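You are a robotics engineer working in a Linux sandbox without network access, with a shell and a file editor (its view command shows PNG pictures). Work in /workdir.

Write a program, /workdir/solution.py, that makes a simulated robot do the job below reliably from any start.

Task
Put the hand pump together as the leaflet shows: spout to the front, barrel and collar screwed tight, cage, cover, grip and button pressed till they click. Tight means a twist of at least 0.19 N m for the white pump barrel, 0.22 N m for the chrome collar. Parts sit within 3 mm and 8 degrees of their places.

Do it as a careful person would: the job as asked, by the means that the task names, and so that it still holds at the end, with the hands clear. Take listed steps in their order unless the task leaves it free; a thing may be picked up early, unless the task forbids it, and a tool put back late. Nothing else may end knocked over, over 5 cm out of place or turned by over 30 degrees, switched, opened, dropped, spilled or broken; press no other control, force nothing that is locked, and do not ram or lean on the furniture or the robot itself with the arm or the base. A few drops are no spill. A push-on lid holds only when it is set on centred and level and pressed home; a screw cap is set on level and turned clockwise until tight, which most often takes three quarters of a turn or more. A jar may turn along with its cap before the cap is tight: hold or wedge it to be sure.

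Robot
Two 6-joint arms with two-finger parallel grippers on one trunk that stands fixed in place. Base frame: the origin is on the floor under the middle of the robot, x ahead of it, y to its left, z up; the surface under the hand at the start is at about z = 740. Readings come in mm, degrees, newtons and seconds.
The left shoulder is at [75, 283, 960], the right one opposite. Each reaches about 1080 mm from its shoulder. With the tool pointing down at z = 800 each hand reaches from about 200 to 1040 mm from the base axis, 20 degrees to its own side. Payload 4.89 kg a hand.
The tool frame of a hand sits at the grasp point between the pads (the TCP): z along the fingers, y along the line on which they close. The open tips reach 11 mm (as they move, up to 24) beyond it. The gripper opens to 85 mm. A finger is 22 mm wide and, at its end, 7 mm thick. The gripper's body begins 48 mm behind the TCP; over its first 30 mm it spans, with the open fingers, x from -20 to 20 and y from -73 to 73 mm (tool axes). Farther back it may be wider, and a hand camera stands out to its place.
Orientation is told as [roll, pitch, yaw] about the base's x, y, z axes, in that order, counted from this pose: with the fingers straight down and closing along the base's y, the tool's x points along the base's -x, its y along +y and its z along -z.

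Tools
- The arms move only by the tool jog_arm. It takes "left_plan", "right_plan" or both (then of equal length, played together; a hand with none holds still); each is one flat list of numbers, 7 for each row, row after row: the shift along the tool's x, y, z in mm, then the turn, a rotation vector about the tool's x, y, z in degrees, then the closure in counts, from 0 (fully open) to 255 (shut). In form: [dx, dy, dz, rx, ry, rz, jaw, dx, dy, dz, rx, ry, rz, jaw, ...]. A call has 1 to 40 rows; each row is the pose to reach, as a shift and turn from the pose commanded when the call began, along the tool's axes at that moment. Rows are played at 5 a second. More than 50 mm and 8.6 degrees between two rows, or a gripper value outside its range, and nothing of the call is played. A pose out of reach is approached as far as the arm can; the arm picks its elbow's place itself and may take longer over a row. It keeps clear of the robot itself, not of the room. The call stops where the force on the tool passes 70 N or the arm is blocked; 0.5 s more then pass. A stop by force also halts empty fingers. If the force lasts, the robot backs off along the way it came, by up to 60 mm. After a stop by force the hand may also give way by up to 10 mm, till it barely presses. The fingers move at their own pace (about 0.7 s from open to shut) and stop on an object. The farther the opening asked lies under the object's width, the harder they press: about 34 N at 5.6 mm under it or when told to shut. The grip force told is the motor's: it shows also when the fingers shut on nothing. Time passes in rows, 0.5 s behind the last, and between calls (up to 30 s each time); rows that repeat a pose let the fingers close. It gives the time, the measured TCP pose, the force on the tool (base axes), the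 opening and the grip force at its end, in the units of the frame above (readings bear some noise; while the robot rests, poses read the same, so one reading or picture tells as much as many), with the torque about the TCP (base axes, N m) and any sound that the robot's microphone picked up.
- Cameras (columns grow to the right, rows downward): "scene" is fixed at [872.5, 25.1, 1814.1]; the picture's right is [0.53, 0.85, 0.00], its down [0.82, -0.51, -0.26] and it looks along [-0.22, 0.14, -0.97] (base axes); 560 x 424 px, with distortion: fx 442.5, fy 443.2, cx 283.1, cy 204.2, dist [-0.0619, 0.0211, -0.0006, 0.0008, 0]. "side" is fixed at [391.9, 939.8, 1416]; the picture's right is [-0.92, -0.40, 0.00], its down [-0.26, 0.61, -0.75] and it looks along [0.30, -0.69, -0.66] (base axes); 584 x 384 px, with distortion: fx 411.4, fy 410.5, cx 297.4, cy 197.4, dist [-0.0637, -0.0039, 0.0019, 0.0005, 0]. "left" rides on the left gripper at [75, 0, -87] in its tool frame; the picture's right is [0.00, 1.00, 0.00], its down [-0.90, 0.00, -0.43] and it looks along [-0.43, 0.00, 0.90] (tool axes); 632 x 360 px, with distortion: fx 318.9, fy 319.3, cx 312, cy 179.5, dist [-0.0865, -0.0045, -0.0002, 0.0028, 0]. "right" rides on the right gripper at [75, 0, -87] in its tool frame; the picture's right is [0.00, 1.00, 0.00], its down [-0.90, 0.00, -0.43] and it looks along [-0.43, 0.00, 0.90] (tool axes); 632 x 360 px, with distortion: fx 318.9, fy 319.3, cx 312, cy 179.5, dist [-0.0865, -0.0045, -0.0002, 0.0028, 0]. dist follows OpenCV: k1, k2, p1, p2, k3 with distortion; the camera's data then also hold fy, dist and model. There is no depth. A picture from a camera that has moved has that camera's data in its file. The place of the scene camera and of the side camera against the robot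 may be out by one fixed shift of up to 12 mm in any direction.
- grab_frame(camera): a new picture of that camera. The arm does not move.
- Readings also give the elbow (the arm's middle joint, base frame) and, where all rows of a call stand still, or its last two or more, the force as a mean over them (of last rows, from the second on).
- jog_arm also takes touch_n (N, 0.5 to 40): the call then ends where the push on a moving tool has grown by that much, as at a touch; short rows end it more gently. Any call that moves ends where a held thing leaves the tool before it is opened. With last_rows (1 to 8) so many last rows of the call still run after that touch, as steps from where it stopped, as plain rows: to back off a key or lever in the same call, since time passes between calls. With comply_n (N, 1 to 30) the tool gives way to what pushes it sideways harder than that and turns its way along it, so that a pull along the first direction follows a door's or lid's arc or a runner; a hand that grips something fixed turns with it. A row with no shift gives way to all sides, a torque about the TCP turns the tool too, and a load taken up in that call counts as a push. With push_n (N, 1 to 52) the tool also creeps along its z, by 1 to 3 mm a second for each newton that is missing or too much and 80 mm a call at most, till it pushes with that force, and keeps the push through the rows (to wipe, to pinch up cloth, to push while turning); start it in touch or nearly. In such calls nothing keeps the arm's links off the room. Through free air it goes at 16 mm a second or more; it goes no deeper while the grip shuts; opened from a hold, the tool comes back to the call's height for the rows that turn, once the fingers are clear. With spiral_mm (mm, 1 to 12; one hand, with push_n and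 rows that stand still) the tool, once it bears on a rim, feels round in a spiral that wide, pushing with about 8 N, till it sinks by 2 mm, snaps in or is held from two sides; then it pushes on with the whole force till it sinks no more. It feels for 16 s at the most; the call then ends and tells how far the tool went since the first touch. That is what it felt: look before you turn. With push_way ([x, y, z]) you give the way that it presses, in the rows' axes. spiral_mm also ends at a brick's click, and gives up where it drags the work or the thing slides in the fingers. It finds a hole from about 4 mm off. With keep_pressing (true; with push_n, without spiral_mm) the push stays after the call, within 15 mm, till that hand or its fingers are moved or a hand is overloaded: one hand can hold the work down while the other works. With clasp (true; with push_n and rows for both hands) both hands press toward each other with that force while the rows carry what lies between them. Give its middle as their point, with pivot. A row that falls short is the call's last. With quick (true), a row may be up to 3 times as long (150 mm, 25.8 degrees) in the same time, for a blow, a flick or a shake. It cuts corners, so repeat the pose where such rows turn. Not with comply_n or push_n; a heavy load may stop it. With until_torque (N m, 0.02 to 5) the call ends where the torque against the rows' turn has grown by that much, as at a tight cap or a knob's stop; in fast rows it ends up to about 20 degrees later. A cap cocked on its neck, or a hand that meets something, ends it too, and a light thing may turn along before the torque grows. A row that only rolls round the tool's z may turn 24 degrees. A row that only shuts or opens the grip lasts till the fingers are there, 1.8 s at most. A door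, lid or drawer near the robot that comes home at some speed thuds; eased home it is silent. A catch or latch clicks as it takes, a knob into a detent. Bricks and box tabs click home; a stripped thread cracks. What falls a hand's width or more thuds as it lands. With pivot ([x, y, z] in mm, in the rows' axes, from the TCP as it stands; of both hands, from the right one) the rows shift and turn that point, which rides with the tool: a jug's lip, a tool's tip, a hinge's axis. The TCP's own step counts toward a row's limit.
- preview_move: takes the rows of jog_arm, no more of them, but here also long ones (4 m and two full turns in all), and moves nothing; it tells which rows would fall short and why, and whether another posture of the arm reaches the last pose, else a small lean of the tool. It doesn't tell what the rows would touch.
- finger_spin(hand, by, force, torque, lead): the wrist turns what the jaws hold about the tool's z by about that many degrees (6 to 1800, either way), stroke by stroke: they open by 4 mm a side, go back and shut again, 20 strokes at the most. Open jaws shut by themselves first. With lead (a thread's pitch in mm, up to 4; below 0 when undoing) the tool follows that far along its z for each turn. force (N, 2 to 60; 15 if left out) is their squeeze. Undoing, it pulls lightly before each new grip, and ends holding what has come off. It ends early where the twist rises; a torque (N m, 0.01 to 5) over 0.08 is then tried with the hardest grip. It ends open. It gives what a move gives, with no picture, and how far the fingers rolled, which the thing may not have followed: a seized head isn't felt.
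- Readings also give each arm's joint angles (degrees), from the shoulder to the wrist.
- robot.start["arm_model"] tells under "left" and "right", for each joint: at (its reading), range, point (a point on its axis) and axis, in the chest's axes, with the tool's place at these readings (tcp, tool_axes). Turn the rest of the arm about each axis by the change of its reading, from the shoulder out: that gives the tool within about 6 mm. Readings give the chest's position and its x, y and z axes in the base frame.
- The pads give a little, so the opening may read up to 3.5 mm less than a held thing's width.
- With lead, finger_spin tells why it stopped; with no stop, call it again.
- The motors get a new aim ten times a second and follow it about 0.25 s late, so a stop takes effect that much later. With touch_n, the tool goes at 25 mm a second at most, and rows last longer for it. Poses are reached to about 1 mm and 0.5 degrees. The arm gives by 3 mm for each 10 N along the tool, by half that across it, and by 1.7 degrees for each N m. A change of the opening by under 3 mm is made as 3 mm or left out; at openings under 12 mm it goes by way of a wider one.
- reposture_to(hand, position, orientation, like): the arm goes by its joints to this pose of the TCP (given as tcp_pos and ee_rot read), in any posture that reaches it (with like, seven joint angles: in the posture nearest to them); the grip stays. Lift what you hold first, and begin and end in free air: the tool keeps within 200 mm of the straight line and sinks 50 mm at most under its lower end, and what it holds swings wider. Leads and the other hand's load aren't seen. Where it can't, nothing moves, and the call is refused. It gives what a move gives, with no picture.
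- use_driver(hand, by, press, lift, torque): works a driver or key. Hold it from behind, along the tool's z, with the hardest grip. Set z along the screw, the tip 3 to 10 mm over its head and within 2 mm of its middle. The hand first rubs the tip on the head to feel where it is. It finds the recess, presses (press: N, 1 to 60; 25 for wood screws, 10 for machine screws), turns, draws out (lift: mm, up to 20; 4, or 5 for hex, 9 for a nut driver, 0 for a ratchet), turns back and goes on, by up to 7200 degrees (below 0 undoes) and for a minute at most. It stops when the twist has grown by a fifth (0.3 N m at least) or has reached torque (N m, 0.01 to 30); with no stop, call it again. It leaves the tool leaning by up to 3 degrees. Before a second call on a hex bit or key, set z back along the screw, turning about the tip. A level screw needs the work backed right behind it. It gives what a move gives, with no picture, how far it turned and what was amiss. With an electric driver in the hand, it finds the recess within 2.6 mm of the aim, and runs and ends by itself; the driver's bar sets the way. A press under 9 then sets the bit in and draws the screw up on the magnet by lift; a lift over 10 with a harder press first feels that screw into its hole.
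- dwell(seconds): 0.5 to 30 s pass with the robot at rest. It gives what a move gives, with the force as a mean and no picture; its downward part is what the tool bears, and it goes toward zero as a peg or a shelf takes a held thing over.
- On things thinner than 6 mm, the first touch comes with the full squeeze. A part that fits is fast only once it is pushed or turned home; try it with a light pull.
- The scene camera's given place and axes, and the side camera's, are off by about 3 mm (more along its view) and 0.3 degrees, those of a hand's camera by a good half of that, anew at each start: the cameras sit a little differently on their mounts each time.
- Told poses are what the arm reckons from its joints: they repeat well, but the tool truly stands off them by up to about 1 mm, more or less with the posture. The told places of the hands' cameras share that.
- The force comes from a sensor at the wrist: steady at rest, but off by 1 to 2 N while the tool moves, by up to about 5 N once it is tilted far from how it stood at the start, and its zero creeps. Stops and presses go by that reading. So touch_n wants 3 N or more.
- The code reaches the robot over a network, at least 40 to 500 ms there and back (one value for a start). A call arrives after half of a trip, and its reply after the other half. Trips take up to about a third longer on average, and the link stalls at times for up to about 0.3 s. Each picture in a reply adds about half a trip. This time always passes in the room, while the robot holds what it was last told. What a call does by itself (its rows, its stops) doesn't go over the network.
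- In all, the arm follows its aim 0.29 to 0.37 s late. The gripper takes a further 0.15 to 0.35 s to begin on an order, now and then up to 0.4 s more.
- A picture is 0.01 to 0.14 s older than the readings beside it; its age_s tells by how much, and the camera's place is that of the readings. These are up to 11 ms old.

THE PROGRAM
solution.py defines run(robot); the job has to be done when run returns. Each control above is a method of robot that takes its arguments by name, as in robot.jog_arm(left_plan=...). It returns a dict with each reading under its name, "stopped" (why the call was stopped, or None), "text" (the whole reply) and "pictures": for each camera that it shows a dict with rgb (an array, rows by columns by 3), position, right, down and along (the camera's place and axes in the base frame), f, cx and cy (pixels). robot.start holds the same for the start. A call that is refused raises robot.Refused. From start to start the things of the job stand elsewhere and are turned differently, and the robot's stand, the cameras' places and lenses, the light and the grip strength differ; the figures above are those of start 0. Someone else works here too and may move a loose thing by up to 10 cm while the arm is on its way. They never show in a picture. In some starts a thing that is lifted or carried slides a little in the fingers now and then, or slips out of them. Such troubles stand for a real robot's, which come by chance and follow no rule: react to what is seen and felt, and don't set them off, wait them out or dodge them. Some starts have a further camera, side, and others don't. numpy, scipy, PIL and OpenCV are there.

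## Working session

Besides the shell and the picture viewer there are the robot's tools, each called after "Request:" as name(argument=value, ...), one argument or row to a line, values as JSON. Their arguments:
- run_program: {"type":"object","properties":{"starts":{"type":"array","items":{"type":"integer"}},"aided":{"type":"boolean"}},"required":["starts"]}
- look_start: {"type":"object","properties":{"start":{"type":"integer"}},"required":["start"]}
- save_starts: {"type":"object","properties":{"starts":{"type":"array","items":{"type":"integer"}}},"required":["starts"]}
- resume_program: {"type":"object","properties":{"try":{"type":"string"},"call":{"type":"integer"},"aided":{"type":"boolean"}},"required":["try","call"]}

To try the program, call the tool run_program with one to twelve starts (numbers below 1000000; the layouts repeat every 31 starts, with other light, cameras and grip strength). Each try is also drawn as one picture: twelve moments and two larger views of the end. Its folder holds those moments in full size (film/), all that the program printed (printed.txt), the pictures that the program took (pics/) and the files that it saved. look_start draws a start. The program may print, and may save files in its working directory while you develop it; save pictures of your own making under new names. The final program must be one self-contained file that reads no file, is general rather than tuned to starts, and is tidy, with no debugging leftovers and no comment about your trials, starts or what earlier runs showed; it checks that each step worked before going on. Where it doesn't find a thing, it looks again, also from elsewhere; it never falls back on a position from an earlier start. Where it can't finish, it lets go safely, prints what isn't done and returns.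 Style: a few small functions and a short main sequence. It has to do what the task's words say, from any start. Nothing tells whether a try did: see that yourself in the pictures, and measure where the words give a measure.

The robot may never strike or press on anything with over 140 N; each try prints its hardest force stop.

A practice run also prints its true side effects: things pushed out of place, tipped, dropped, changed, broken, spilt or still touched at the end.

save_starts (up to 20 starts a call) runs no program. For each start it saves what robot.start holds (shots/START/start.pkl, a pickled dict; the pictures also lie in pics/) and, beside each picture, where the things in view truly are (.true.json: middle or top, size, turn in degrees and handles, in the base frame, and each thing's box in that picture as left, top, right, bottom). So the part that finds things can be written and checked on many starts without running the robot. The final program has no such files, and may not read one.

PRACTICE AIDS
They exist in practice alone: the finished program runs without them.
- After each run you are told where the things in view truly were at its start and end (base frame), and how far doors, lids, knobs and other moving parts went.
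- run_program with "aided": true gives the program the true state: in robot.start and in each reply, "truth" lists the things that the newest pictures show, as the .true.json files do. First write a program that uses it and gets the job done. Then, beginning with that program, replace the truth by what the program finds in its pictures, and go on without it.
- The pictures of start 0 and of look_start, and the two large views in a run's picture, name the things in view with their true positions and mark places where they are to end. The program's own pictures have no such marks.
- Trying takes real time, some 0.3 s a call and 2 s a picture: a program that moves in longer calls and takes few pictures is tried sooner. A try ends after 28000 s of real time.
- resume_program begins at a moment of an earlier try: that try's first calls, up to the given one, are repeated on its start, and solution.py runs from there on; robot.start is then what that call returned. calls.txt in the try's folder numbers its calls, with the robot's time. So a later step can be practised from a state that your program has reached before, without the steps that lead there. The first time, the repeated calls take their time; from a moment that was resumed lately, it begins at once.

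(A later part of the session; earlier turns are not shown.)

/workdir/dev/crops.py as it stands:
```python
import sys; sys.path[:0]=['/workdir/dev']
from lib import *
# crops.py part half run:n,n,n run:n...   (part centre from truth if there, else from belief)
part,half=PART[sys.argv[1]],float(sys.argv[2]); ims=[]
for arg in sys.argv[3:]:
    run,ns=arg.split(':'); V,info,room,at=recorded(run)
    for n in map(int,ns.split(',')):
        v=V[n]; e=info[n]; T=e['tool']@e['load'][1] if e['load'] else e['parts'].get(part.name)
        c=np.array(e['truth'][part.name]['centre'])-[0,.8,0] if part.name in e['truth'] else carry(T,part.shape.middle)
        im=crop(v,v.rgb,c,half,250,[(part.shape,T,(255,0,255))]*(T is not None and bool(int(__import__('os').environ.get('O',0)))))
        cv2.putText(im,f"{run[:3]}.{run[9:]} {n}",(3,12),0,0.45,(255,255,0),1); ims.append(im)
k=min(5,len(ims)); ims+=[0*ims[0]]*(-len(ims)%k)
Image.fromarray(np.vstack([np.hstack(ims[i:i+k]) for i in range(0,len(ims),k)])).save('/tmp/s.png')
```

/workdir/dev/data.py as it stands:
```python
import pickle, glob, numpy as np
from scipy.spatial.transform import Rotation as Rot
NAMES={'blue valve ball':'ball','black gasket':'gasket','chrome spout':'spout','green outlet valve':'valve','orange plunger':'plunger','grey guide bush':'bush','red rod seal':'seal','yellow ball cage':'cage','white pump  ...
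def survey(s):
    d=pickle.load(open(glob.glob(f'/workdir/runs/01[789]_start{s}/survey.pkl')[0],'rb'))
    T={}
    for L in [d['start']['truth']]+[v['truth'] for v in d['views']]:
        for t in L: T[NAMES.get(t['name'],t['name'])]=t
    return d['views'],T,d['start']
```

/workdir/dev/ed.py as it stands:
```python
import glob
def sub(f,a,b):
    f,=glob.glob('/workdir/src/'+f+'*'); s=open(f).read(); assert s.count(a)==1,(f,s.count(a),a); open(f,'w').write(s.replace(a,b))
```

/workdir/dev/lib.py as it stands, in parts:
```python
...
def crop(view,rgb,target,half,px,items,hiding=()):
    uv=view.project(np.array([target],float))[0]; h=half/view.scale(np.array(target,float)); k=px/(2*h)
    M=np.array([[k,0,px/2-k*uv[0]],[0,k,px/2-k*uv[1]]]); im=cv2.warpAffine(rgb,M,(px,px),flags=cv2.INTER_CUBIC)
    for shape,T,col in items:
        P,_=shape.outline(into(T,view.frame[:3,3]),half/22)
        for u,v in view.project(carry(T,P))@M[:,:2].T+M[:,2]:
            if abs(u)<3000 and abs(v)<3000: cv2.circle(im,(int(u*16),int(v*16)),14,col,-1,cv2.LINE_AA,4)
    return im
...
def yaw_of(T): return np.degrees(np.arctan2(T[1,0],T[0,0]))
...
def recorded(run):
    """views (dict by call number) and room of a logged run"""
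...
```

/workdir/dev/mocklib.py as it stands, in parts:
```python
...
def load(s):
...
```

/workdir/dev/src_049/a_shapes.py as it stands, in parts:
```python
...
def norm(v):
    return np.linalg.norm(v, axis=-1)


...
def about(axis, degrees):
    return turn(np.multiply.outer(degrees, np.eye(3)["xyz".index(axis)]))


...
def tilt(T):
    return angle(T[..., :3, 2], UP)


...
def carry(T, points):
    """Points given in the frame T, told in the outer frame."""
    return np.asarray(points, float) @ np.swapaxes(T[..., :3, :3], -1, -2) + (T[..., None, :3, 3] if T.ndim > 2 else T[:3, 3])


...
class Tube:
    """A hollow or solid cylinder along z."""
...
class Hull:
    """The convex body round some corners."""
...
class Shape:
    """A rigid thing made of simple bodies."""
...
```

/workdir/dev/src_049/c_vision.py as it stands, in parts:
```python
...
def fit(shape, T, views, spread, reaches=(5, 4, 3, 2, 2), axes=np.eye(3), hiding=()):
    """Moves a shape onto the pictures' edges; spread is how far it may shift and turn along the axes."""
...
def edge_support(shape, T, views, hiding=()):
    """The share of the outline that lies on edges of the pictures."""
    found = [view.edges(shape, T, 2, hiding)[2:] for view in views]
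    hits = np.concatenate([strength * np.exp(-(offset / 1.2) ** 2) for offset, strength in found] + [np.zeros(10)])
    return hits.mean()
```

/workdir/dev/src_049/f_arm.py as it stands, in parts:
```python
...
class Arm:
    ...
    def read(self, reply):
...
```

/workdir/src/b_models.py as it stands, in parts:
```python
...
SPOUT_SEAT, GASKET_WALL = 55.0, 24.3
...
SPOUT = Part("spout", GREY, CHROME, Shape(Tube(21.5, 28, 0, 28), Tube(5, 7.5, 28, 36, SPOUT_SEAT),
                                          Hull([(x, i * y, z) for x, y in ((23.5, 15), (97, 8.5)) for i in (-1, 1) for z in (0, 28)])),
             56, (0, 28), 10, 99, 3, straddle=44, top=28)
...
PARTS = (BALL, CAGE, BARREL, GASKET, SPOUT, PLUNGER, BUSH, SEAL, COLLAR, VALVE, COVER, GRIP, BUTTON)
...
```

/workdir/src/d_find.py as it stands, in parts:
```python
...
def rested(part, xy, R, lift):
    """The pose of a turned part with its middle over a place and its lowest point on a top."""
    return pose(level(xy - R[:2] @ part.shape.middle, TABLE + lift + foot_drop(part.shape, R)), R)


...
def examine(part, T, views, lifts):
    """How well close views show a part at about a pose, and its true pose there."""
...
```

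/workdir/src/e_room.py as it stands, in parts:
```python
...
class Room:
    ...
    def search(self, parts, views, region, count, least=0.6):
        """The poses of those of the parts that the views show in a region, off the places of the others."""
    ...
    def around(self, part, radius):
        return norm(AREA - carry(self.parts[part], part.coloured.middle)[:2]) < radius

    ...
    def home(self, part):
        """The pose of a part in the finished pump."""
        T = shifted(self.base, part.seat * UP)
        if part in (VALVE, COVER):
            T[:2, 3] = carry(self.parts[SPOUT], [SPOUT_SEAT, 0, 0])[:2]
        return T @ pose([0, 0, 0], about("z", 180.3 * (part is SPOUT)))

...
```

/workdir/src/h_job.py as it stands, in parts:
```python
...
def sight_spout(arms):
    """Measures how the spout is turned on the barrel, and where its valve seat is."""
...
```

```bash
cd /workdir; free -m; for d in runs/051_*; do echo "== $d"; grep -E "FLIP|TROUBLE|Traceback|END" $d/log.txt 2>/dev/null | cut -c1-130 | sed 's/FLIP //; s/err \[.*\] true tilt/true/'; tail -2 $d/log.txt | cut -c1-200; done
```

```text
               total        used        free      shared  buff/cache   available
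Mem:            3984         326        3705          13         153        3658
Swap:              0           0           0
== runs/051_start12
[47 100s] ==== over spout
[67 164s] at spout at [704.7 480.9 758. ] tilt 0.0 true 0
[87 214s] at spout at [727.3 506.4 760.8] tilt 90.0 true 90
[107 262s] at spout at [739.8 504.  760.7] tilt 90.0 true 90
[126 312s] at spout at [719.5 535.  758. ] tilt 0.0 true 174
[159 394s] at spout at [753.5 527.3 761.3] tilt 90.0 true 90
[173 433s] trouble not turned
[182 454s] at spout at [738.4 469.3 758. ] tilt 0.0 true 174
[357 858s]      . jog l 6  [ 799.6  215.3 1039.7] [0.  0.  0.1] F [-0.6  0.4  0.1] w 84.8 0.0 tz -0.02 
[358 858s] survey found 13
== runs/051_start18
[47 97s] ==== over spout
[55 133s] at spout at [715.1 452.3 758. ] tilt 0.0 true 0
[66 162s] !! TROUBLE the spout slipped out of the fingers ['set_down', 'slide', 'play']
[66 162s] trouble the spout slipped out of the fingers
[73 178s] at spout at [710.4 447.5 760.7] tilt 90.0 true 90
[94 232s] at spout at [710.8 425.4 756.6] tilt 174.0 true 174
[94 232s] ==== back spout
[100 244s] at spout at [710.6 425.3 756.6] tilt 174.0 true 174
[132 321s] at spout at [712.6 388.4 761.1] tilt 90.0 true 90
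[153 373s] at spout at [718.5 426.2 758. ] tilt 0.0 true 0
[153 373s] ==== over cage
[159 389s] at cage at [ 688.9 -154.9  758.6] tilt 0.0 true 0
[162 414s] !! TROUBLE the cage is no longer where it was ['pick']
[162 414s] trouble the cage is no longer where it was
[182 461s] at cage at [ 726.9 -106.6  758.6] tilt 0.0 true 0
[205 530s] at cage at [632.4  10.3 753.1] tilt 90.0 true 90
[225 578s] at cage at [631.7   9.9 750.6] tilt 180.0 true 180
[225 578s] ==== back cage
[231 591s] at cage at [631.7  10.1 750.6] tilt 180.0 true 180
[253 657s] at cage at [634.3   7.6 753.1] tilt 90.0 true 90
[273 704s] at cage at [632.8  10.3 750.6] tilt 0.0 true 0
[273 704s] ==== over collar
[279 719s] at collar at [814.8 -94.6 765. ] tilt 0.0 true 0
[301 783s] at collar at [625.5  76.3 764. ] tilt 90.0 true 90
[321 829s] at collar at [740.  282.5 757. ] tilt 180.0 true 180
[321 829s] ==== back collar
[327 843s] at collar at [740.  282.5 757. ] tilt 180.0 true 180
[349 990s] at collar at [625.6  78.  764. ] tilt 90.0 true 90
[349 990s] FLIP at collar at [625.6  78.  764. ] tilt 90.0 err [-0.4  1.   1. ] true tilt 90
[349 990s] pick left collar lean 52 tool tilt 38 [14.1  0.  27.8]
== runs/051_start22
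[47 91s] ==== over spout
[67 150s] at spout at [752.3 437.4 758. ] tilt 0.0 true 0
[87 198s] at spout at [761.6 425.4 761. ] tilt 90.0 true 90
[107 245s] at spout at [724.1 414.7 758. ] tilt 0.0 true 174
[129 301s] at spout at [734.  391.8 761.2] tilt 90.0 true 90
[151 358s] at spout at [735.8 428.5 758. ] tilt 0.0 true 174
[165 393s] trouble not turned
[341 770s] !! TROUBLE the spout is nowhere to be seen ['locate']
[341 770s] lost the spout is nowhere to be seen
[341 770s] ==== over cage
[348 805s] at cage at [ 673.1 -140.2  758.6] tilt 0.0 true 0
[370 1054s] at cage at [634.5   8.5 753.1] tilt 90.0 true 90
[390 1099s] at cage at [736.4 259.9 750.7] tilt 180.0 true 180
[390 1099s] ==== back cage
[396 1111s] at cage at [736.2 260.  750.7] tilt 180.0 true 180
[418 1172s] at cage at [630.5   3.5 753.1] tilt 90.0 true 90
[438 1217s] at cage at [736.6 259.6 750.6] tilt 0.0 true 0
[438 1217s] ==== over collar
[444 1232s] at collar at [824.4 -80.4 765. ] tilt 0.0 true 0
[466 1292s] at collar at [632.8   5.6 764. ] tilt 90.0 true 90
[500 1364s] at collar at [723.1 311.7 764. ] tilt 90.0 true 90
[532 1428s] at collar at [732.6 425.5 764. ] tilt 90.0 true 38
[534 1443s] !! TROUBLE the collar is no longer where it was ['pick']
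[534 1443s] trouble the collar is no longer where it was
[696 1785s] !! TROUBLE the collar is nowhere to be seen ['locate']
[696 1785s] lost the collar is nowhere to be seen
[696 1785s] ==== over cover
[702 1800s] at cover at [ 743.  -232.2  759.5] tilt 0.0 true 0
[724 1859s] at cover at [621.2 -10.3 751.9] tilt 90.0 true 90
[744 1906s] at cover at [752.8 354.8 751.9] tilt 90.0 true 89
[748 1917s] !! TROUBLE the fingers met something on their way to the cover ['pick']
[748 1917s] trouble the fingers met something on their way to the cover
[755 1932s] at cover at [747.5 352.2 751.9] tilt 90.0 true 90
[768 1959s] !! TROUBLE there is no free way for the left arm ['locate', 'look_at', 'travel', 'route']
[768 1959s] trouble there is no free way for the left arm
[768 1959s] ==== back cover
[768 1959s] !! TROUBLE there is no free way for the left arm ['locate', 'look_at', 'travel', 'route']
[768 1959s] trouble there is no free way for the left arm
[768 1959s] !! TROUBLE there is no free way for the left arm ['locate', 'look_at', 'travel', 'route']
[768 1959s] trouble there is no free way for the left arm
[768 1959s] END cpu 1110
[768 1959s] recover right
[768 1959s] END cpu 1110
== runs/051_start29
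[47 112s] ==== over spout
[55 150s] at spout at [759.6 412.9 758. ] tilt 0.0 true 0
[75 208s] at spout at [754.3 434.7 761.1] tilt 90.0 true 90
[95 265s] at spout at [720.  424.3 758. ] tilt 0.0 true 174
[98 285s] !! TROUBLE the spout is no longer where it was ['pick']
[98 285s] trouble the spout is no longer where it was
[106 304s] at spout at [720.3 423.8 758. ] tilt 0.0 true 174
[127 361s] at spout at [723.7 387.7 760.8] tilt 90.0 true 90
[149 427s] at spout at [729.2 424.8 758. ] tilt 0.0 true 174
[324 894s]      . jog l 6  [ 800.6  215.  1039.6] [ 0.1  0.2 -0.3] F [ 0.8  0.1 -0.2] w 85.3 0.0 tz -0.01 
[325 894s] survey found 13
== runs/051_start3
[47 95s] ==== over spout
[55 131s] at spout at [731.3 482.  758. ] tilt 0.0 true 0
[55 131s] !! TROUBLE there is no way to take the spout ['move']
[55 131s] trouble there is no way to take the spout
[61 149s] at spout at [731.5 481.7 758. ] tilt 0.0 true 0
[61 149s] !! TROUBLE there is no way to take the spout ['move']
[61 149s] trouble there is no way to take the spout
[61 149s] ==== back spout
[67 166s] at spout at [731.4 481.7 758. ] tilt 0.0 true 0
[67 166s] ==== over cage
[73 182s] at cage at [768.4 -14.8 758.6] tilt 0.0 true 0
[95 248s] at cage at [677.5 -24.4 753.1] tilt 90.0 true 90
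[115 308s] at cage at [679.3  81.8 750.7] tilt 180.0 true 180
[115 308s] ==== back cage
[121 321s] at cage at [679.4  81.7 750.7] tilt 180.0 true 180
[143 387s] at cage at [685.2 -30.7 753.1] tilt 90.0 true 90
[163 433s] at cage at [679.2  81.8 750.6] tilt 0.0 true 0
[163 433s] ==== over collar
[169 448s] at collar at [895.2  44.2 765. ] tilt 0.0 true 0
[191 512s] at collar at [677.1 -27.4 764. ] tilt 90.0 true 90
[212 562s] at collar at [711.2 587.  757. ] tilt 180.0 true 180
[212 562s] ==== back collar
[218 575s] at collar at [711.3 586.9 757. ] tilt 180.0 true 180
[238 623s] at collar at [708.6 575.1 764. ] tilt 90.0 true 90
[258 668s] at collar at [728.8 587.1 757. ] tilt 0.0 true 0
[258 668s] ==== over cover
[264 685s] at cover at [ 825.7 -202.2  751.5] tilt 0.0 true 0
[286 750s] at cover at [678.6 -27.4 751.9] tilt 90.0 true 90
[306 798s] at cover at [678.  139.8 751.5] tilt 180.0 true 180
[306 798s] ==== back cover
[312 812s] at cover at [678.  139.7 751.5] tilt 180.0 true 180
[334 894s] at cover at [675.1 -29.  751.9] tilt 90.0 true 90
[334 894s] FLIP at cover at [675.1 -29.  751.9] tilt 90.0 err [ 0.1 -0.  -0.1] true tilt 90
[334 894s] pick left cover lean 52 tool tilt 38 [14.2  0.  26.2]
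== runs/051_start7
[47 97s] ==== over spout
[55 133s] at spout at [655.9 388.  758. ] tilt 0.0 true 0
[76 185s] at spout at [671.6 402.1 761. ] tilt 90.0 true 90
[96 236s] at spout at [693.5 420.7 758. ] tilt 0.0 true 174
[98 250s] !! TROUBLE the spout is no longer where it was ['pick']
[98 250s] trouble the spout is no longer where it was
[107 271s] at spout at [693.4 421.  758. ] tilt 0.0 true 174
[161 398s] at spout at [665.2 435.2 760.7] tilt 90.0 true 90
[192 471s] at spout at [688.1 476.3 760.9] tilt 90.0 true 90
[212 521s] at spout at [689.2 454.7 756.6] tilt 174.0 true 174
[212 521s] ==== back spout
[218 534s] at spout at [689.2 454.7 756.6] tilt 174.0 true 174
[249 610s] at spout at [691.  418.3 760.7] tilt 90.0 true 90
[249 610s] !! TROUBLE there is no way to take the spout ['move']
[249 610s] trouble there is no way to take the spout
[255 630s] at spout at [691.  418.2 760.9] tilt 90.0 true 90
[255 630s] !! TROUBLE there is no way to take the spout ['move']
[255 630s] trouble there is no way to take the spout
[255 630s] ==== over cage
[261 653s] at cage at [ 599.7 -181.7  758.6] tilt 0.0 true 0
[284 723s] at cage at [ 615.2 -135.4  761.1] tilt 90.0 true 90
[303 764s] at cage at [ 612.  -138.4  758.6] tilt 180.0 true 180
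[303 764s] ==== back cage
[309 778s] at cage at [ 611.8 -138.1  758.6] tilt 180.0 true 180
[331 846s] at cage at [ 610.  -141.8  761.1] tilt 90.0 true 90
[350 1122s] at cage at [ 613.3 -138.   758.6] tilt 0.0 true 0
[350 1122s] ==== over collar
[356 1136s] at collar at [ 738.3 -105.7  765. ] tilt 0.0 true 0
[378 1199s] at collar at [588.3   6.8 764. ] tilt 90.0 true 90
[397 1240s] at collar at [719.5 249.7 757. ] tilt 180.0 true 149
[397 1240s] ==== back collar
[403 1255s] at collar at [719.6 249.5 757. ] tilt 180.0 true 149
[423 1311s] at collar at [718.4 285.  764. ] tilt 90.0 true 90
[443 1357s] at collar at [723.2 264.7 757. ] tilt 0.0 true 0
[443 1357s] ==== over cover
[449 1373s] at cover at [ 670.4 -211.8  759.5] tilt 0.0 true 0
[471 1438s] at cover at [588.5   5.3 751.9] tilt 90.0 true 90
[491 1484s] at cover at [582.5   9.9 751.5] tilt 180.0 true 180
[491 1484s] ==== back cover
[497 1498s] at cover at [582.5   9.8 751.5] tilt 180.0 true 180
[519 1566s] at cover at [582.4   7.5 751.9] tilt 90.0 true 90
[539 1612s] at cover at [588.2   7.7 751.5] tilt 0.0 true 0
[539 1612s] END cpu 979
[539 1612s] FLIP at cover at [588.2   7.7 751.5] tilt 0.0 err [ 0.2 -0.3  0.5] true tilt 0
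[539 1612s] END cpu 979
```

```bash
cd /workdir; grep -E "examine" runs/051_start{22,7,18}/log.txt | grep spout | cut -c6-140 | head -40; python3 - <<'E'
import pickle
for r,a,b in (('051_start22',100,108),('051_start7',88,108),('051_start18',88,100)):
    d=pickle.load(open(f'runs/{r}/rec.pkl','rb'))
    print(r,[(e['n'],e['by']) for e in d['views'] if a<=e['n']<=b], len(d['views']))
E
```

```text
051_start22/log.txt:[55 126s]   examine -0.65 spout at [685.7 406.9 758. ] tilt 0.0 err [-66.3 -31.1  -0. ] true tilt 0
051_start22/log.txt:[67 150s]   examine 0.54 spout at [752.4 437.3 758. ] tilt 0.0 err [ 0.4 -0.7 -0. ] true tilt 0
051_start22/log.txt:[67 150s]   examine 0.54 spout at [752.3 437.4 758. ] tilt 0.0 err [ 0.3 -0.6 -0. ] true tilt 0
051_start22/log.txt:[87 198s]   examine 0.30 spout at [761.6 425.4 761. ] tilt 90.0 err [0.6 0.4 0. ] true tilt 90
051_start22/log.txt:[107 245s]   examine 0.33 spout at [725.6 415.7 756.6] tilt 174.0 err [ 1.6 -0.3 -0.4] true tilt 174
051_start22/log.txt:[107 245s]   examine 0.43 spout at [724.1 414.7 758. ] tilt 0.0 err [ 0.1 -1.3  1. ] true tilt 174
051_start22/log.txt:[129 301s]   examine 0.10 spout at [741.1 395.2 760.9] tilt 90.0 err [ 8.1  3.2 -0.1] true tilt 90
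051_start22/log.txt:[129 301s]   examine 0.28 spout at [734.  391.8 761.2] tilt 90.0 err [ 1.  -0.2  0.2] true tilt 90
051_start22/log.txt:[151 358s]   examine 0.34 spout at [737.8 429.8 756.6] tilt 174.0 err [ 2.8 -0.2 -0.4] true tilt 174
051_start22/log.txt:[151 358s]   examine 0.39 spout at [735.8 428.5 758. ] tilt 0.0 err [ 0.8 -1.5  1. ] true tilt 174
051_start22/log.txt:[173 410s]   examine -0.00 spout at [743.  395.8 761. ] tilt 90.0 err [7.  3.8 0. ] true tilt 90
051_start22/log.txt:[208 486s]   examine 0.15 spout at [737.3 390.3 761. ] tilt 90.0 err [ 1.3 -1.7  0. ] true tilt 90
051_start22/log.txt:[243 567s]   examine 0.13 spout at [733.6 397.6 765.2] tilt 90.0 err [-2.4  5.6  4.2] true tilt 90
051_start22/log.txt:[278 648s]   examine -0.45 spout at [935.9 641.3 781.2] tilt 90.0 err [199.9 249.3  20.2] true tilt 90
051_start22/log.txt:[313 726s]   examine 0.17 spout at [735.7 391.4 761.4] tilt 90.0 err [-0.3 -0.6  0.4] true tilt 90
051_start7/log.txt:[55 133s]   examine 0.57 spout at [655.9 388.  758. ] tilt 0.0 err [ 0.9 -0.  -0. ] true tilt 0
051_start7/log.txt:[55 133s]   examine 0.57 spout at [656.  387.9 758. ] tilt 0.0 err [ 1.  -0.1 -0. ] true tilt 0
051_start7/log.txt:[76 185s]   examine 0.39 spout at [671.6 402.1 761. ] tilt 90.0 err [0.6 0.1 0. ] true tilt 90
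051_start7/log.txt:[76 185s]   examine 0.36 spout at [671.5 402.4 760.7] tilt 90.0 err [ 0.5  0.4 -0.3] true tilt 90
051_start7/log.txt:[96 236s]   examine 0.38 spout at [693.2 419.7 756.5] tilt 174.0 err [ 1.2 -0.3 -0.5] true tilt 174
051_start7/log.txt:[96 236s]   examine 0.43 spout at [693.5 420.7 758. ] tilt 0.0 err [1.5 0.7 1. ] true tilt 174
051_start7/log.txt:[107 271s]   examine 0.39 spout at [693.4 421.  758. ] tilt 0.0 err [1.4 1.  1. ] true tilt 174
051_start7/log.txt:[107 271s]   examine 0.32 spout at [691.1 419.9 756.6] tilt 174.0 err [-0.9 -0.1 -0.4] true tilt 174
051_start7/log.txt:[126 316s]   examine 0.05 spout at [672.2 439.4 760.8] tilt 90.0 err [ 8.2  4.4 -0.2] true tilt 90
051_start7/log.txt:[161 398s]   examine 0.26 spout at [665.2 435.2 760.7] tilt 90.0 err [ 1.2  0.2 -0.3] true tilt 90
051_start7/log.txt:[180 445s]   examine 0.24 spout at [688.1 476.2 760.9] tilt 90.0 err [ 1.1  0.2 -0.1] true tilt 90
051_start7/log.txt:[192 471s]   examine 0.28 spout at [688.1 476.3 760.9] tilt 90.0 err [ 1.1  0.3 -0.1] true tilt 90
051_start7/log.txt:[192 471s]   examine 0.24 spout at [688.  476.4 761.3] tilt 90.0 err [1.  0.4 0.3] true tilt 90
051_start7/log.txt:[212 521s]   examine 0.34 spout at [689.2 454.7 756.6] tilt 174.0 err [ 1.2 -0.3 -0.4] true tilt 174
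051_start7/log.txt:[212 521s]   examine 0.32 spout at [689.2 454.6 756.6] tilt 174.0 err [ 1.2 -0.4 -0.4] true tilt 174
051_start7/log.txt:[218 534s]   examine -0.45 spout at [689.4 449.9 758. ] tilt 0.0 err [ 1.4 -5.1  1. ] true tilt 174
051_start7/log.txt:[218 534s]   examine 0.33 spout at [689.2 454.7 756.6] tilt 174.0 err [ 1.2 -0.3 -0.4] true tilt 174
051_start7/log.txt:[237 582s]   examine 0.24 spout at [690.8 418.1 761. ] tilt 90.0 err [ 0.8  0.1 -0. ] true tilt 90
051_start7/log.txt:[237 582s]   examine 0.24 spout at [690.8 418.1 761. ] tilt 90.0 err [ 0.8  0.1 -0. ] true tilt 90
051_start7/log.txt:[249 610s]   examine 0.26 spout at [691.  418.3 761. ] tilt 90.0 err [ 1.   0.3 -0. ] true tilt 90
051_start7/log.txt:[249 610s]   examine 0.27 spout at [691.  418.3 760.7] tilt 90.0 err [ 1.   0.3 -0.3] true tilt 90
051_start7/log.txt:[255 630s]   examine 0.25 spout at [690.9 418.2 760.8] tilt 90.0 err [ 0.9  0.2 -0.2] true tilt 90
051_start7/log.txt:[255 630s]   examine 0.25 spout at [691.  418.2 760.9] tilt 90.0 err [ 1.   0.2 -0.1] true tilt 90
051_start18/log.txt:[55 133s]   examine 0.50 spout at [715.1 452.3 758. ] tilt 0.0 err [ 0.1  0.3 -0. ] true tilt 0
051_start18/log.txt:[55 133s]   examine 0.50 spout at [715.  452.1 758. ] tilt 0.0 err [-0.   0.1 -0. ] true tilt 0
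051_start22 [(102, 'look_at'), (104, 'look_at'), (107, 'look_at')] 283
051_start7 [(91, 'look_at'), (93, 'look_at'), (96, 'look_at'), (98, 'pick'), (102, 'look_at'), (104, 'look_at'), (107, 'look_at')] 171
051_start18 [(89, 'look_at'), (91, 'look_at'), (94, 'look_at'), (96, 'look_at'), (98, 'look_at'), (100, 'look_at')] 90
```

```bash
cd /workdir; O=1 python3 dev/crops.py spout 85 051_start22:102,104,107,82,84 051_start7:91,93,96,233,237 051_start18:89,91,94,51,53
```

```text
Traceback (most recent call last):
  File "/workdir/dev/crops.py", line 8, in <module>
    v=V[n]; e=info[n]; T=e['tool']@e['load'][1] if e['load'] else e['parts'].get(part.name)
      ~^^^
  File "/workdir/dev/lib.py", line 43, in __missing__
    e=info[n]; pic=dict(e['pic']); pic['rgb']=cv2.imdecode(pic['rgb'],1)
      ~~~~^^^
KeyError: 82
```

View /tmp/s.png

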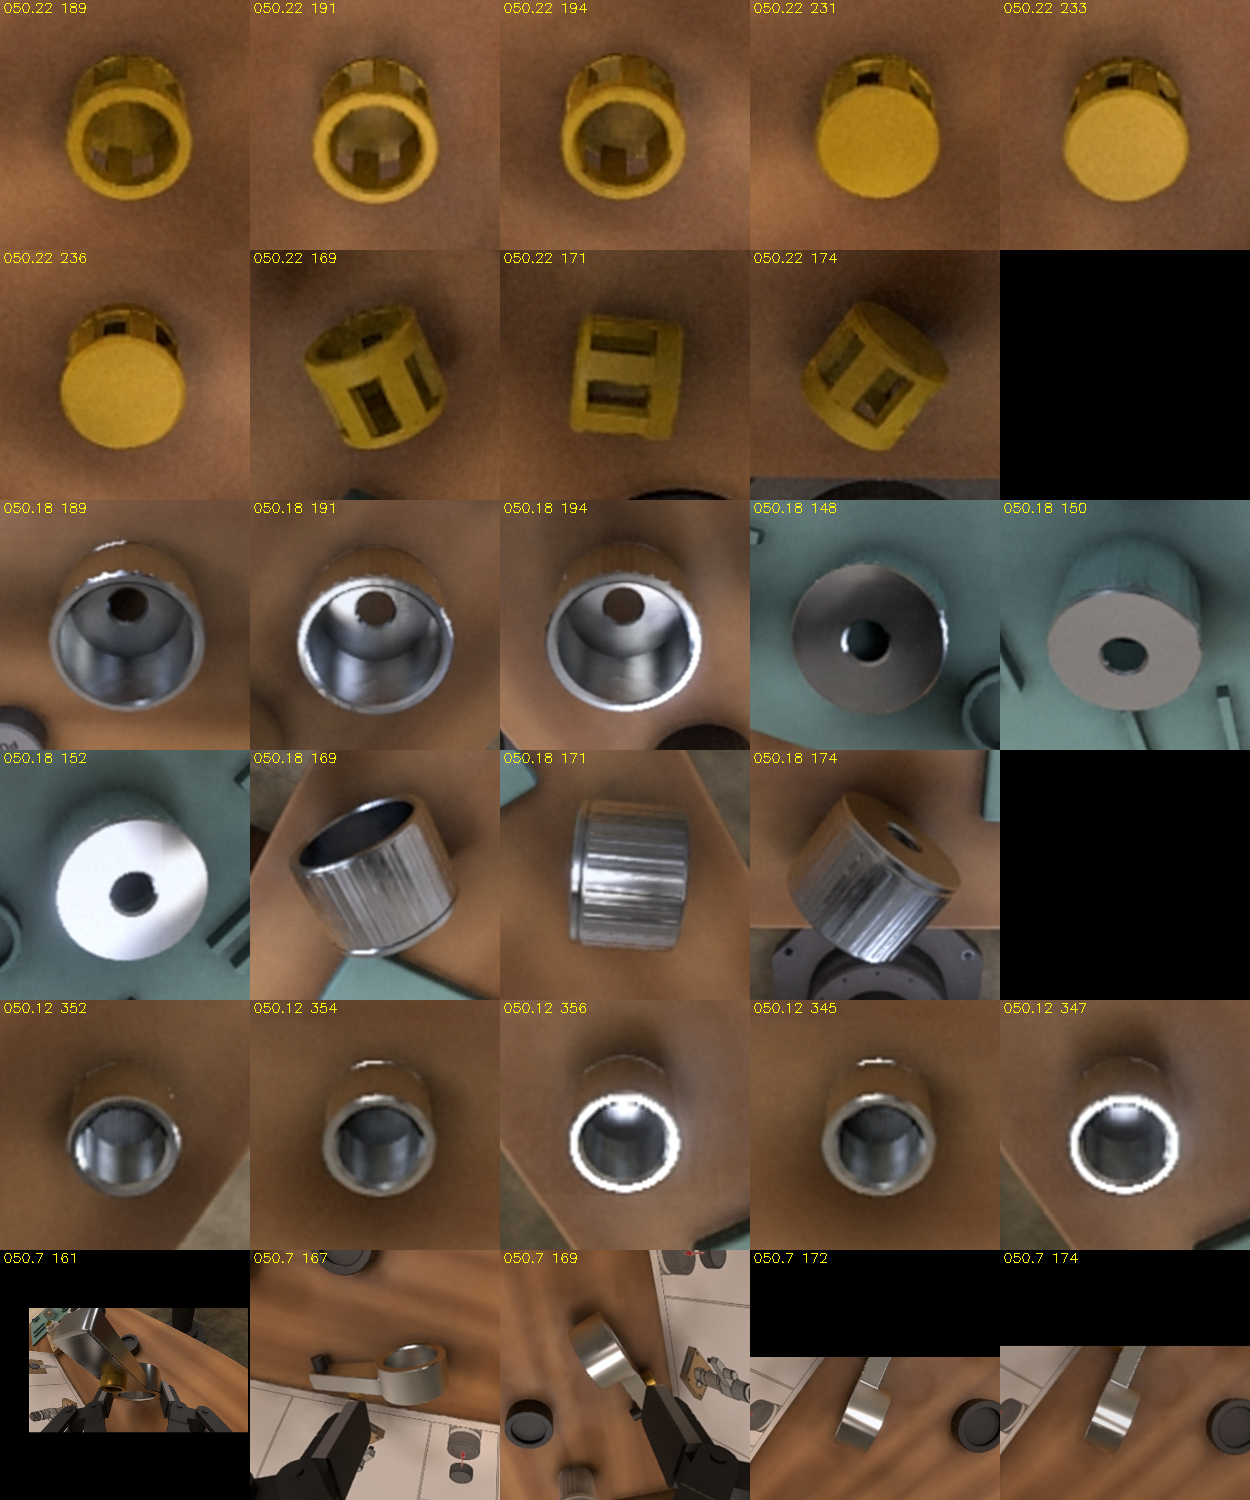

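```bash
cd /workdir; O=1 python3 dev/crops.py spout 85 051_start22:102,104,107,87,129 051_start7:91,93,96,237,255 051_start18:89,91,94,55,153
```

```text
(no output)
```

View /tmp/s.png

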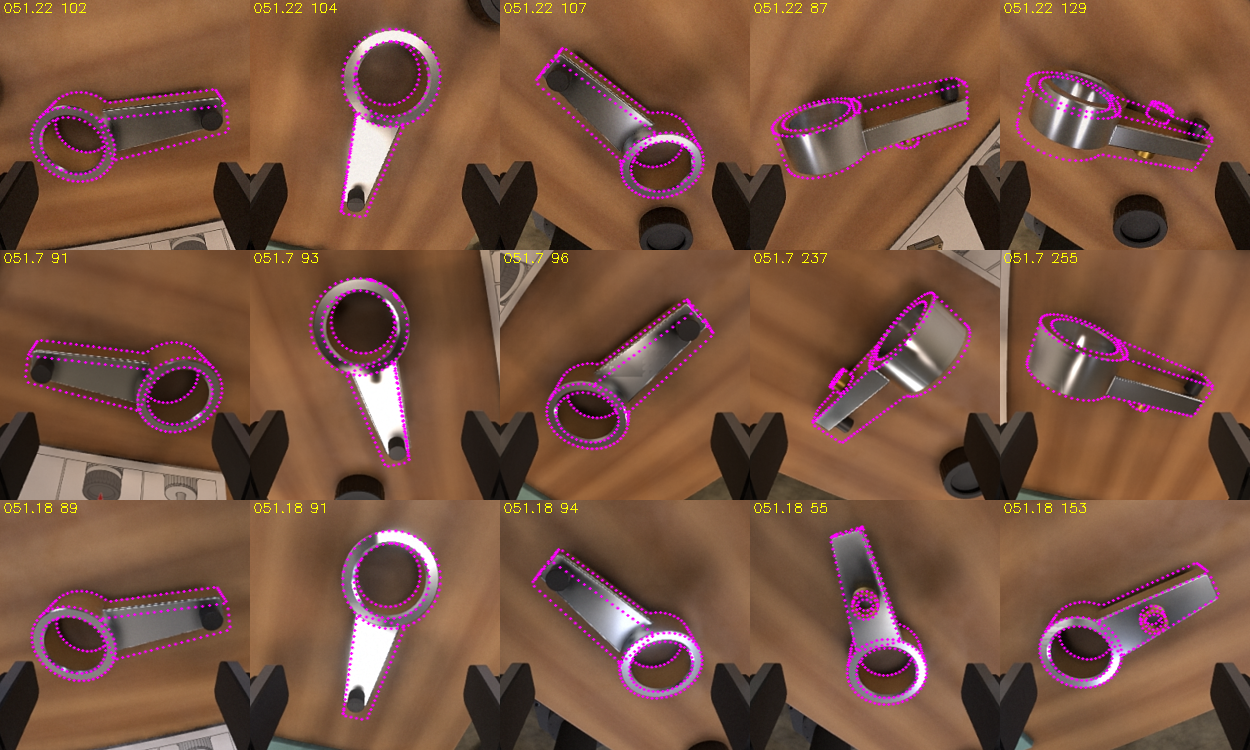

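```bash
cd /workdir/dev; cat > spout_fit.py <<'E'
from lib import *
import re
sets=[]
for run in ('051_start22','051_start7','051_start18'):
    V,info,room,at=recorded(run); ns=sorted(info)
    for m in re.finditer(r'\[(\d+) \d+s\] located spout at .*? tilt ([\d.]+) err \[(.*?)\] true tilt (\d+)',open(f'/workdir/runs/{run}/log.txt').read()):
        n,tl,tt=int(m[1]),float(m[2]),int(m[4]); i=ns.index(n)
        T=info[ns[i+1]]['parts']['spout'] if abs(tl-tt)<5 else info[n]['parts']['spout']
        if abs(tilt(T)-tt)<5: sets.append((run,n,tt,T,[V[k] for k in ns[i-2:i+1]]))
def model(zb=14,w0=15,w1=8.5,x1=97,nx=89,nr=6,ri=21.5,zb1=None):
    return Shape(Tube(ri,28,0,28),Tube(5,7.5,28,36,55.),Hull([(x,i*y,z) for x,y,lo in((23.5,w0,zb),(x1,w1,zb if zb1 is None else zb1)) for i in(-1,1) for z in(lo,28)]),Tube(0,nr,0,zb,nx))
def score(sh):
    r={}
    for run,n,tt,T,views in sets:
        U=fit(sh,T,views,(2,2,1,1,1,2),(4,3,2,2)); r.setdefault(tt,[]).append(edge_support(sh,U,views))
    return {k:round(float(np.mean(v)),3) for k,v in sorted(r.items())}
print(len(sets),'old',score(SPOUT.shape))
for k,vals in dict(zb=(10,12,13,14,15,16),w0=(14,15,16),w1=(8,8.5,9,9.5),x1=(96,97,98),nx=(87,88,89,90,91),nr=(5,5.5,6,6.5,7),ri=(20.5,21,21.5,22)).items():
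    for v in vals: print(k,v,score(model(**{k:v})))
E
python3 spout_fit.py
```

```text
18 old {0: 0.492, 90: 0.505, 174: 0.467}
zb 10 {0: 0.514, 90: 0.516, 174: 0.577}
zb 12 {0: 0.495, 90: 0.57, 174: 0.573}
zb 13 {0: 0.488, 90: 0.563, 174: 0.56}
zb 14 {0: 0.485, 90: 0.533, 174: 0.533}
zb 15 {0: 0.485, 90: 0.523, 174: 0.519}
zb 16 {0: 0.484, 90: 0.511, 174: 0.521}
w0 14 {0: 0.458, 90: 0.526, 174: 0.488}
w0 15 {0: 0.485, 90: 0.533, 174: 0.533}
w0 16 {0: 0.499, 90: 0.536, 174: 0.567}
w1 8 {0: 0.478, 90: 0.533, 174: 0.51}
w1 8.5 {0: 0.485, 90: 0.533, 174: 0.533}
w1 9 {0: 0.486, 90: 0.535, 174: 0.547}
w1 9.5 {0: 0.483, 90: 0.536, 174: 0.547}
x1 96 {0: 0.49, 90: 0.538, 174: 0.528}
x1 97 {0: 0.485, 90: 0.533, 174: 0.533}
x1 98 {0: 0.477, 90: 0.524, 174: 0.528}
nx 87 {0: 0.485, 90: 0.535, 174: 0.526}
nx 88 {0: 0.485, 90: 0.546, 174: 0.553}
nx 89 {0: 0.485, 90: 0.533, 174: 0.533}
nx 90 {0: 0.485, 90: 0.526, 174: 0.52}
nx 91 {0: 0.483, 90: 0.526, 174: 0.512}
nr 5 {0: 0.485, 90: 0.542, 174: 0.524}
nr 5.5 {0: 0.486, 90: 0.537, 174: 0.533}
nr 6 {0: 0.485, 90: 0.533, 174: 0.533}
nr 6.5 {0: 0.485, 90: 0.531, 174: 0.525}
nr 7 {0: 0.484, 90: 0.528, 174: 0.518}
ri 20.5 {0: 0.478, 90: 0.515, 174: 0.538}
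ri 21 {0: 0.453, 90: 0.521, 174: 0.516}
ri 21.5 {0: 0.485, 90: 0.533, 174: 0.533}
ri 22 {0: 0.526, 90: 0.547, 174: 0.577}
```

```bash
cd /workdir/dev; python3 - <<'E'
s=open('spout_fit.py').read()
s=s[:s.index("print(len(sets)")]+'''
P=dict(zb=12,zb1=12,w0=16,w1=9,x1=96,nx=88,nr=5.5,ri=22)
def tot(P): r=score(model(**P)); return sum(r.values()),r
best,r=tot(P); print(P,r)
for rnd,step in enumerate((1,.5)):
    for k in P:
        for d in (step,-step):
            while True:
                Q={**P,k:P[k]+d*(2 if k[:2]=='zb' else .5 if k in('ri','nr') else 1)}; t,r=tot(Q)
                if t>best+.002: best,P,R=t,Q,r
                else: break
    print(P,tot(P)[1])
sh=model(**P); ims=[]
for run,n,tt,T,views in sets[::2][:8]:
    U=fit(sh,T,views,(2,2,1,1,1,2),(4,3,2,2)); ims.append(crop(views[0],views[0].rgb,carry(U,sh.middle),75,400,[(sh,U,(255,0,255))]))
Image.fromarray(np.vstack([np.hstack(ims[:4]),np.hstack(ims[4:])])).save('/tmp/s.png')
'''
open('spout_fit2.py','w').write(s)
E
python3 spout_fit2.py
```

```text
{'zb': 12, 'zb1': 12, 'w0': 16, 'w1': 9, 'x1': 96, 'nx': 88, 'nr': 5.5, 'ri': 22} {0: 0.566, 90: 0.606, 174: 0.61}
{'zb': 12, 'zb1': 12, 'w0': 16, 'w1': 9, 'x1': 96, 'nx': 88, 'nr': 6.0, 'ri': 22} {0: 0.566, 90: 0.613, 174: 0.634}
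{'zb': 12, 'zb1': 13.0, 'w0': 16, 'w1': 9, 'x1': 96, 'nx': 88, 'nr': 6.0, 'ri': 22} {0: 0.562, 90: 0.62, 174: 0.635}
```

View /tmp/s.png

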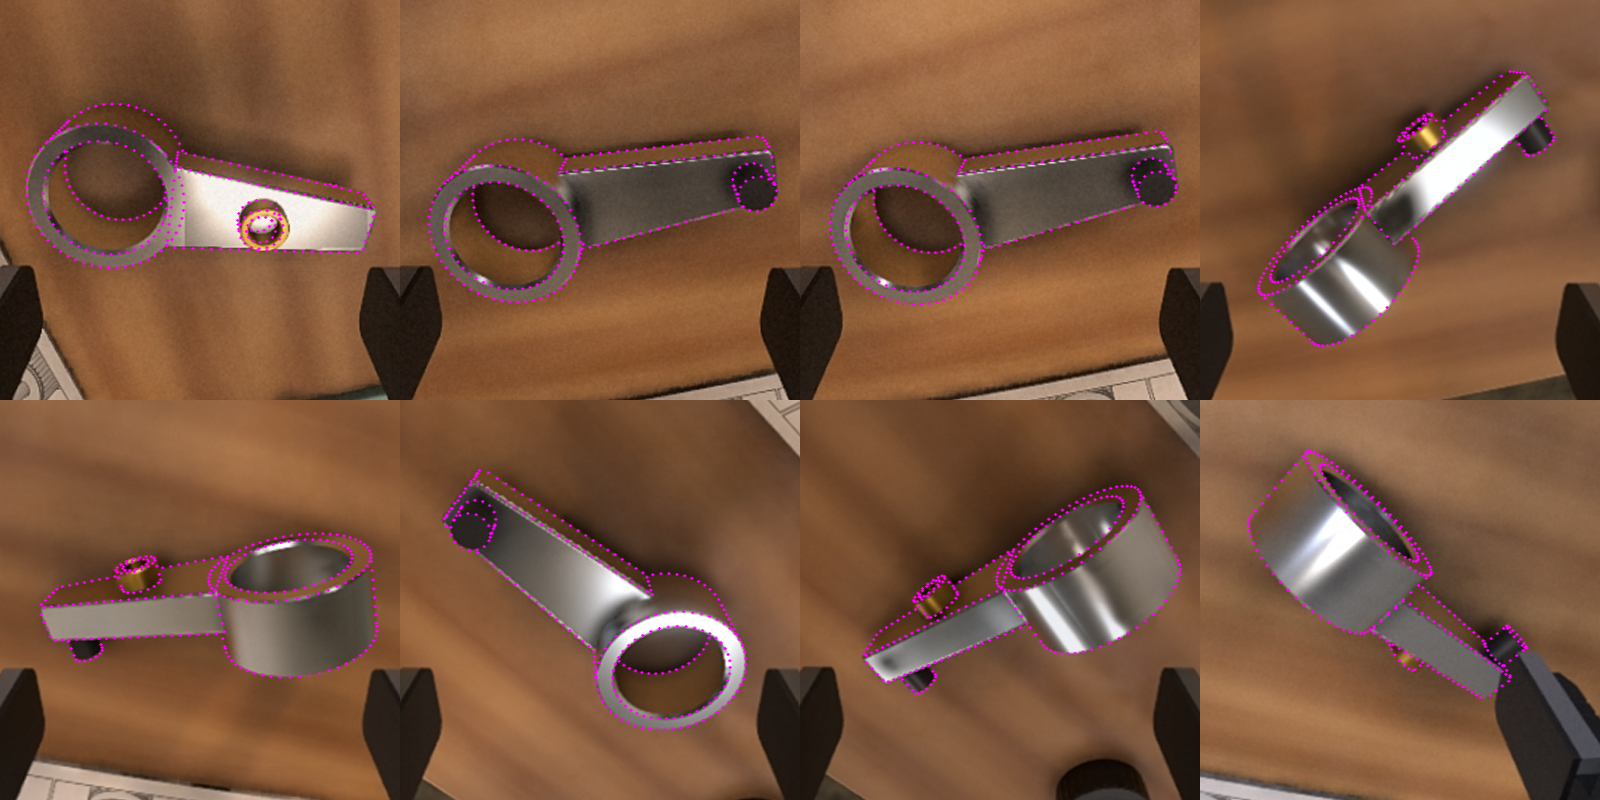

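```bash
cd /workdir; cp -r src dev/src_051; python3 - <<'E'
import sys; sys.path.insert(0,'dev')
from ed import sub
sub('b_','''Shape(Tube(21.5, 28, 0, 28), Tube(5, 7.5, 28, 36, SPOUT_SEAT),
                                          Hull([(x, i * y, z) for x, y in ((23.5, 15), (97, 8.5)) for i in (-1, 1) for z in (0, 28)])),''','''Shape(Tube(22, 28, 0, 28), Tube(5, 7.5, 28, 36, SPOUT_SEAT), Tube(0, 6, 0, 12, 88),
                                          Hull([(x, i * y, z) for x, y in ((23.5, 16), (96, 9)) for i in (-1, 1) for z in (12, 28)])),''')
E
cd dev; cat > spout_ev.py <<'E'
from lib import *
import re,resource
if sys.argv[1]=='0':
  for run in ('051_start22','051_start7','051_start18','044_start5','044_start24','043_start13','043_start103'):
    V,info,room,at=recorded(run); ns=sorted(info); room.base is None and print('no room',run)
    for m in re.finditer(r'\[(\d+) \d+s\] located spout at .*? tilt ([\d.]+) err \[(.*?)\] true tilt (\d+)',open(f'/workdir/runs/{run}/log.txt').read()):
        n,tl,tt=int(m[1]),float(m[2]),int(m[4]); i=ns.index(n); views=[V[k] for k in ns[i-2:i+1]]; at(n)
        lifts=np.unique(room.tops[room.around(SPOUT,70)]); t0=time.time()
        G=[room.parts[SPOUT],*room.search([SPOUT],views,room.around(SPOUT,25),2).values()]
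        out=[examine(SPOUT,T,views,lifts) for T in G]
        U=max(out,key=lambda o:o[0])[1]
        up=max(examine(SPOUT,rested(SPOUT,carry(U,SPOUT.shape.middle)[:2],about('z',yaw_of(U)+180*(k==1)*0)@R,0),views,lifts)[0] for k,R in enumerate([np.eye(3) if tt else about('z',180.)@about('y',186.)]))
        print(run,n,tt,[(round(s,2),round(tilt(T))) for s,T in out],'rival %.2f'%up,carry(U,SPOUT.shape.middle)-info[n]['truth']['spout']['centre'],'%.0fs'%(time.time()-t0),resource.getrusage(0).ru_maxrss>>10,flush=True)
else:
  for f in sorted(glob.glob('/workdir/runs/04[34]_*/rec.pkl')):
    run=f.split('/')[-2]; V,info,room,at=recorded(run); ns=sorted(info); out=[]
    class A: pass
    a=A(); a.room=room
    for m in re.finditer(r'\[(\d+) \d+s\] spout yaw (\S+) seat \[(.*?)\] (\S+)',open(f'/workdir/runs/{run}/log.txt').read()):
        n=int(m[1]); i=ns.index(n); views=[V[k] for k in ns[i-2:i+1]]; at(n); room.fitted=list(PARTS[:9]); room.parts.setdefault(SPOUT,room.home(SPOUT))
        look_at=lambda *a: views
        y=sight_spout([a]); out.append(f'{float(m[2])+.5:.1f}/{y+.3:.1f}/{float(m[4])+90:.0f} d{norm(carry(room.parts[SPOUT],[55,0,0])[:2]-np.array(m[3].split(),float)[:2]):.1f}')
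    print(run,*out,sep='  ',flush=True)
E
export OMP_NUM_THREADS=1 OPENBLAS_NUM_THREADS=1; python3 spout_ev.py 0 > /tmp/o0 2>&1 & python3 spout_ev.py 1 > /tmp/o1 2>&1; wait; cat /tmp/o0 /tmp/o1
```

```text
051_start22 67 0 [(np.float64(0.6), 0), (np.float64(0.59), 0)] rival 0.21 [ 0.66 -0.45 -0.  ] 2s 238
051_start22 87 90 [(np.float64(0.6), 90), (np.float64(0.6), 90)] rival -0.39 [ 0.41 -0.03  0.18] 2s 269
051_start22 107 174 [(np.float64(0.72), 174), (np.float64(0.72), 174)] rival 0.37 [ 0.09 -0.69 -0.46] 2s 289
051_start22 129 90 [(np.float64(0.06), 90), (np.float64(0.66), 90)] rival -0.34 [0.47 0.28 0.15] 2s 309
051_start22 151 174 [(np.float64(0.69), 174), (np.float64(0.69), 174)] rival 0.35 [ 0.67 -0.77 -0.47] 2s 329
051_start7 55 0 [(np.float64(0.59), 0), (np.float64(0.59), 0)] rival 0.23 [ 1.31  0.13 -0.  ] 2s 350
051_start7 76 90 [(np.float64(0.64), 90), (np.float64(0.66), 90)] rival -0.31 [ 0.51  0.65 -0.08] 2s 350
051_start7 96 174 [(np.float64(0.71), 174), (np.float64(0.7), 174)] rival 0.40 [ 1.26  0.17 -0.48] 2s 361
051_start7 107 174 [(np.float64(0.36), 0), (np.float64(0.67), 174)] rival 0.36 [ 1.09  0.51 -0.47] 2s 378
051_start7 161 90 [(np.float64(0.63), 90), (np.float64(0.63), 90)] rival -0.37 [ 0.9   0.67 -0.01] 2s 399
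051_start7 192 90 [(np.float64(0.6), 90), (np.float64(0.59), 90)] rival -0.42 [ 0.86 -0.2   0.15] 2s 418
051_start7 212 174 [(np.float64(0.64), 174), (np.float64(0.64), 174)] rival 0.30 [ 1.22 -0.82 -0.46] 2s 438
051_start7 218 174 [(np.float64(-0.46), 0), (np.float64(0.65), 174)] rival 0.31 [ 1.24 -0.82 -0.43] 2s 459
051_start7 249 90 [(np.float64(0.66), 90), (np.float64(0.66), 90)] rival -0.41 [ 1.61  0.26 -0.1 ] 2s 480
051_start7 255 90 [(np.float64(0.63), 90), (np.float64(0.62), 90)] rival -0.39 [ 1.49  0.15 -0.01] 2s 499
051_start18 55 0 [(np.float64(0.59), 0), (np.float64(0.58), 0)] rival 0.19 [-0.39 -0.26 -0.  ] 2s 500
051_start18 73 90 [(np.float64(-0.62), 0), (np.float64(0.63), 90)] rival -0.43 [-0.86 -0.2   0.16] 2s 500
051_start18 94 174 [(np.float64(0.65), 174), (np.float64(0.64), 174)] rival 0.27 [-0.18 -0.11 -0.49] 2s 500
051_start18 100 174 [(np.float64(-0.45), 0), (np.float64(0.68), 174)] rival 0.27 [-0.26 -0.11 -0.48] 2s 500
051_start18 132 90 [(np.float64(0.71), 90), (np.float64(0.71), 90)] rival -0.41 [-0.76  0.19  0.06] 2s 500
051_start18 153 0 [(np.float64(0.59), 0), (np.float64(0.59), 0)] rival 0.18 [ 0.39  1.03 -0.  ] 2s 512
044_start5 213 0 [(np.float64(0.61), 0), (np.float64(0.61), 0)] rival 0.27 [-0.31 -0.54 -0.  ] 2s 526
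044_start24 235 0 [(np.float64(0.6), 0), (np.float64(0.59), 0)] rival 0.23 [-0.43  0.95 -0.  ] 2s 566
043_start13 193 0 [(np.float64(0.69), 0), (np.float64(0.69), 0)] rival 0.22 [ 0.37  0.37 -0.  ] 2s 566
043_start103 227 0 [(np.float64(0.64), 0), (np.float64(0.64), 0)] rival 0.20 [ 0.04 -0.01 -0.  ] 2s 566
Traceback (most recent call last):
  File "/workdir/dev/spout_ev.py", line 22, in <module>
    y=sight_spout([a]); out.append(f'{float(m[2])+.5:.1f}/{y+.3:.1f}/{float(m[4])+90:.0f} d{norm(carry(room.parts[SPOUT],[55,0,0])[:2]-np.array(m[3].split(),float)[:2]):.1f}')
  File "<string>", line 1406, in sight_spout
  File "<string>", line 1375, in look_at
  File "<string>", line 1375, in <lambda>
AttributeError: 'A' object has no attribute 'pan'
```

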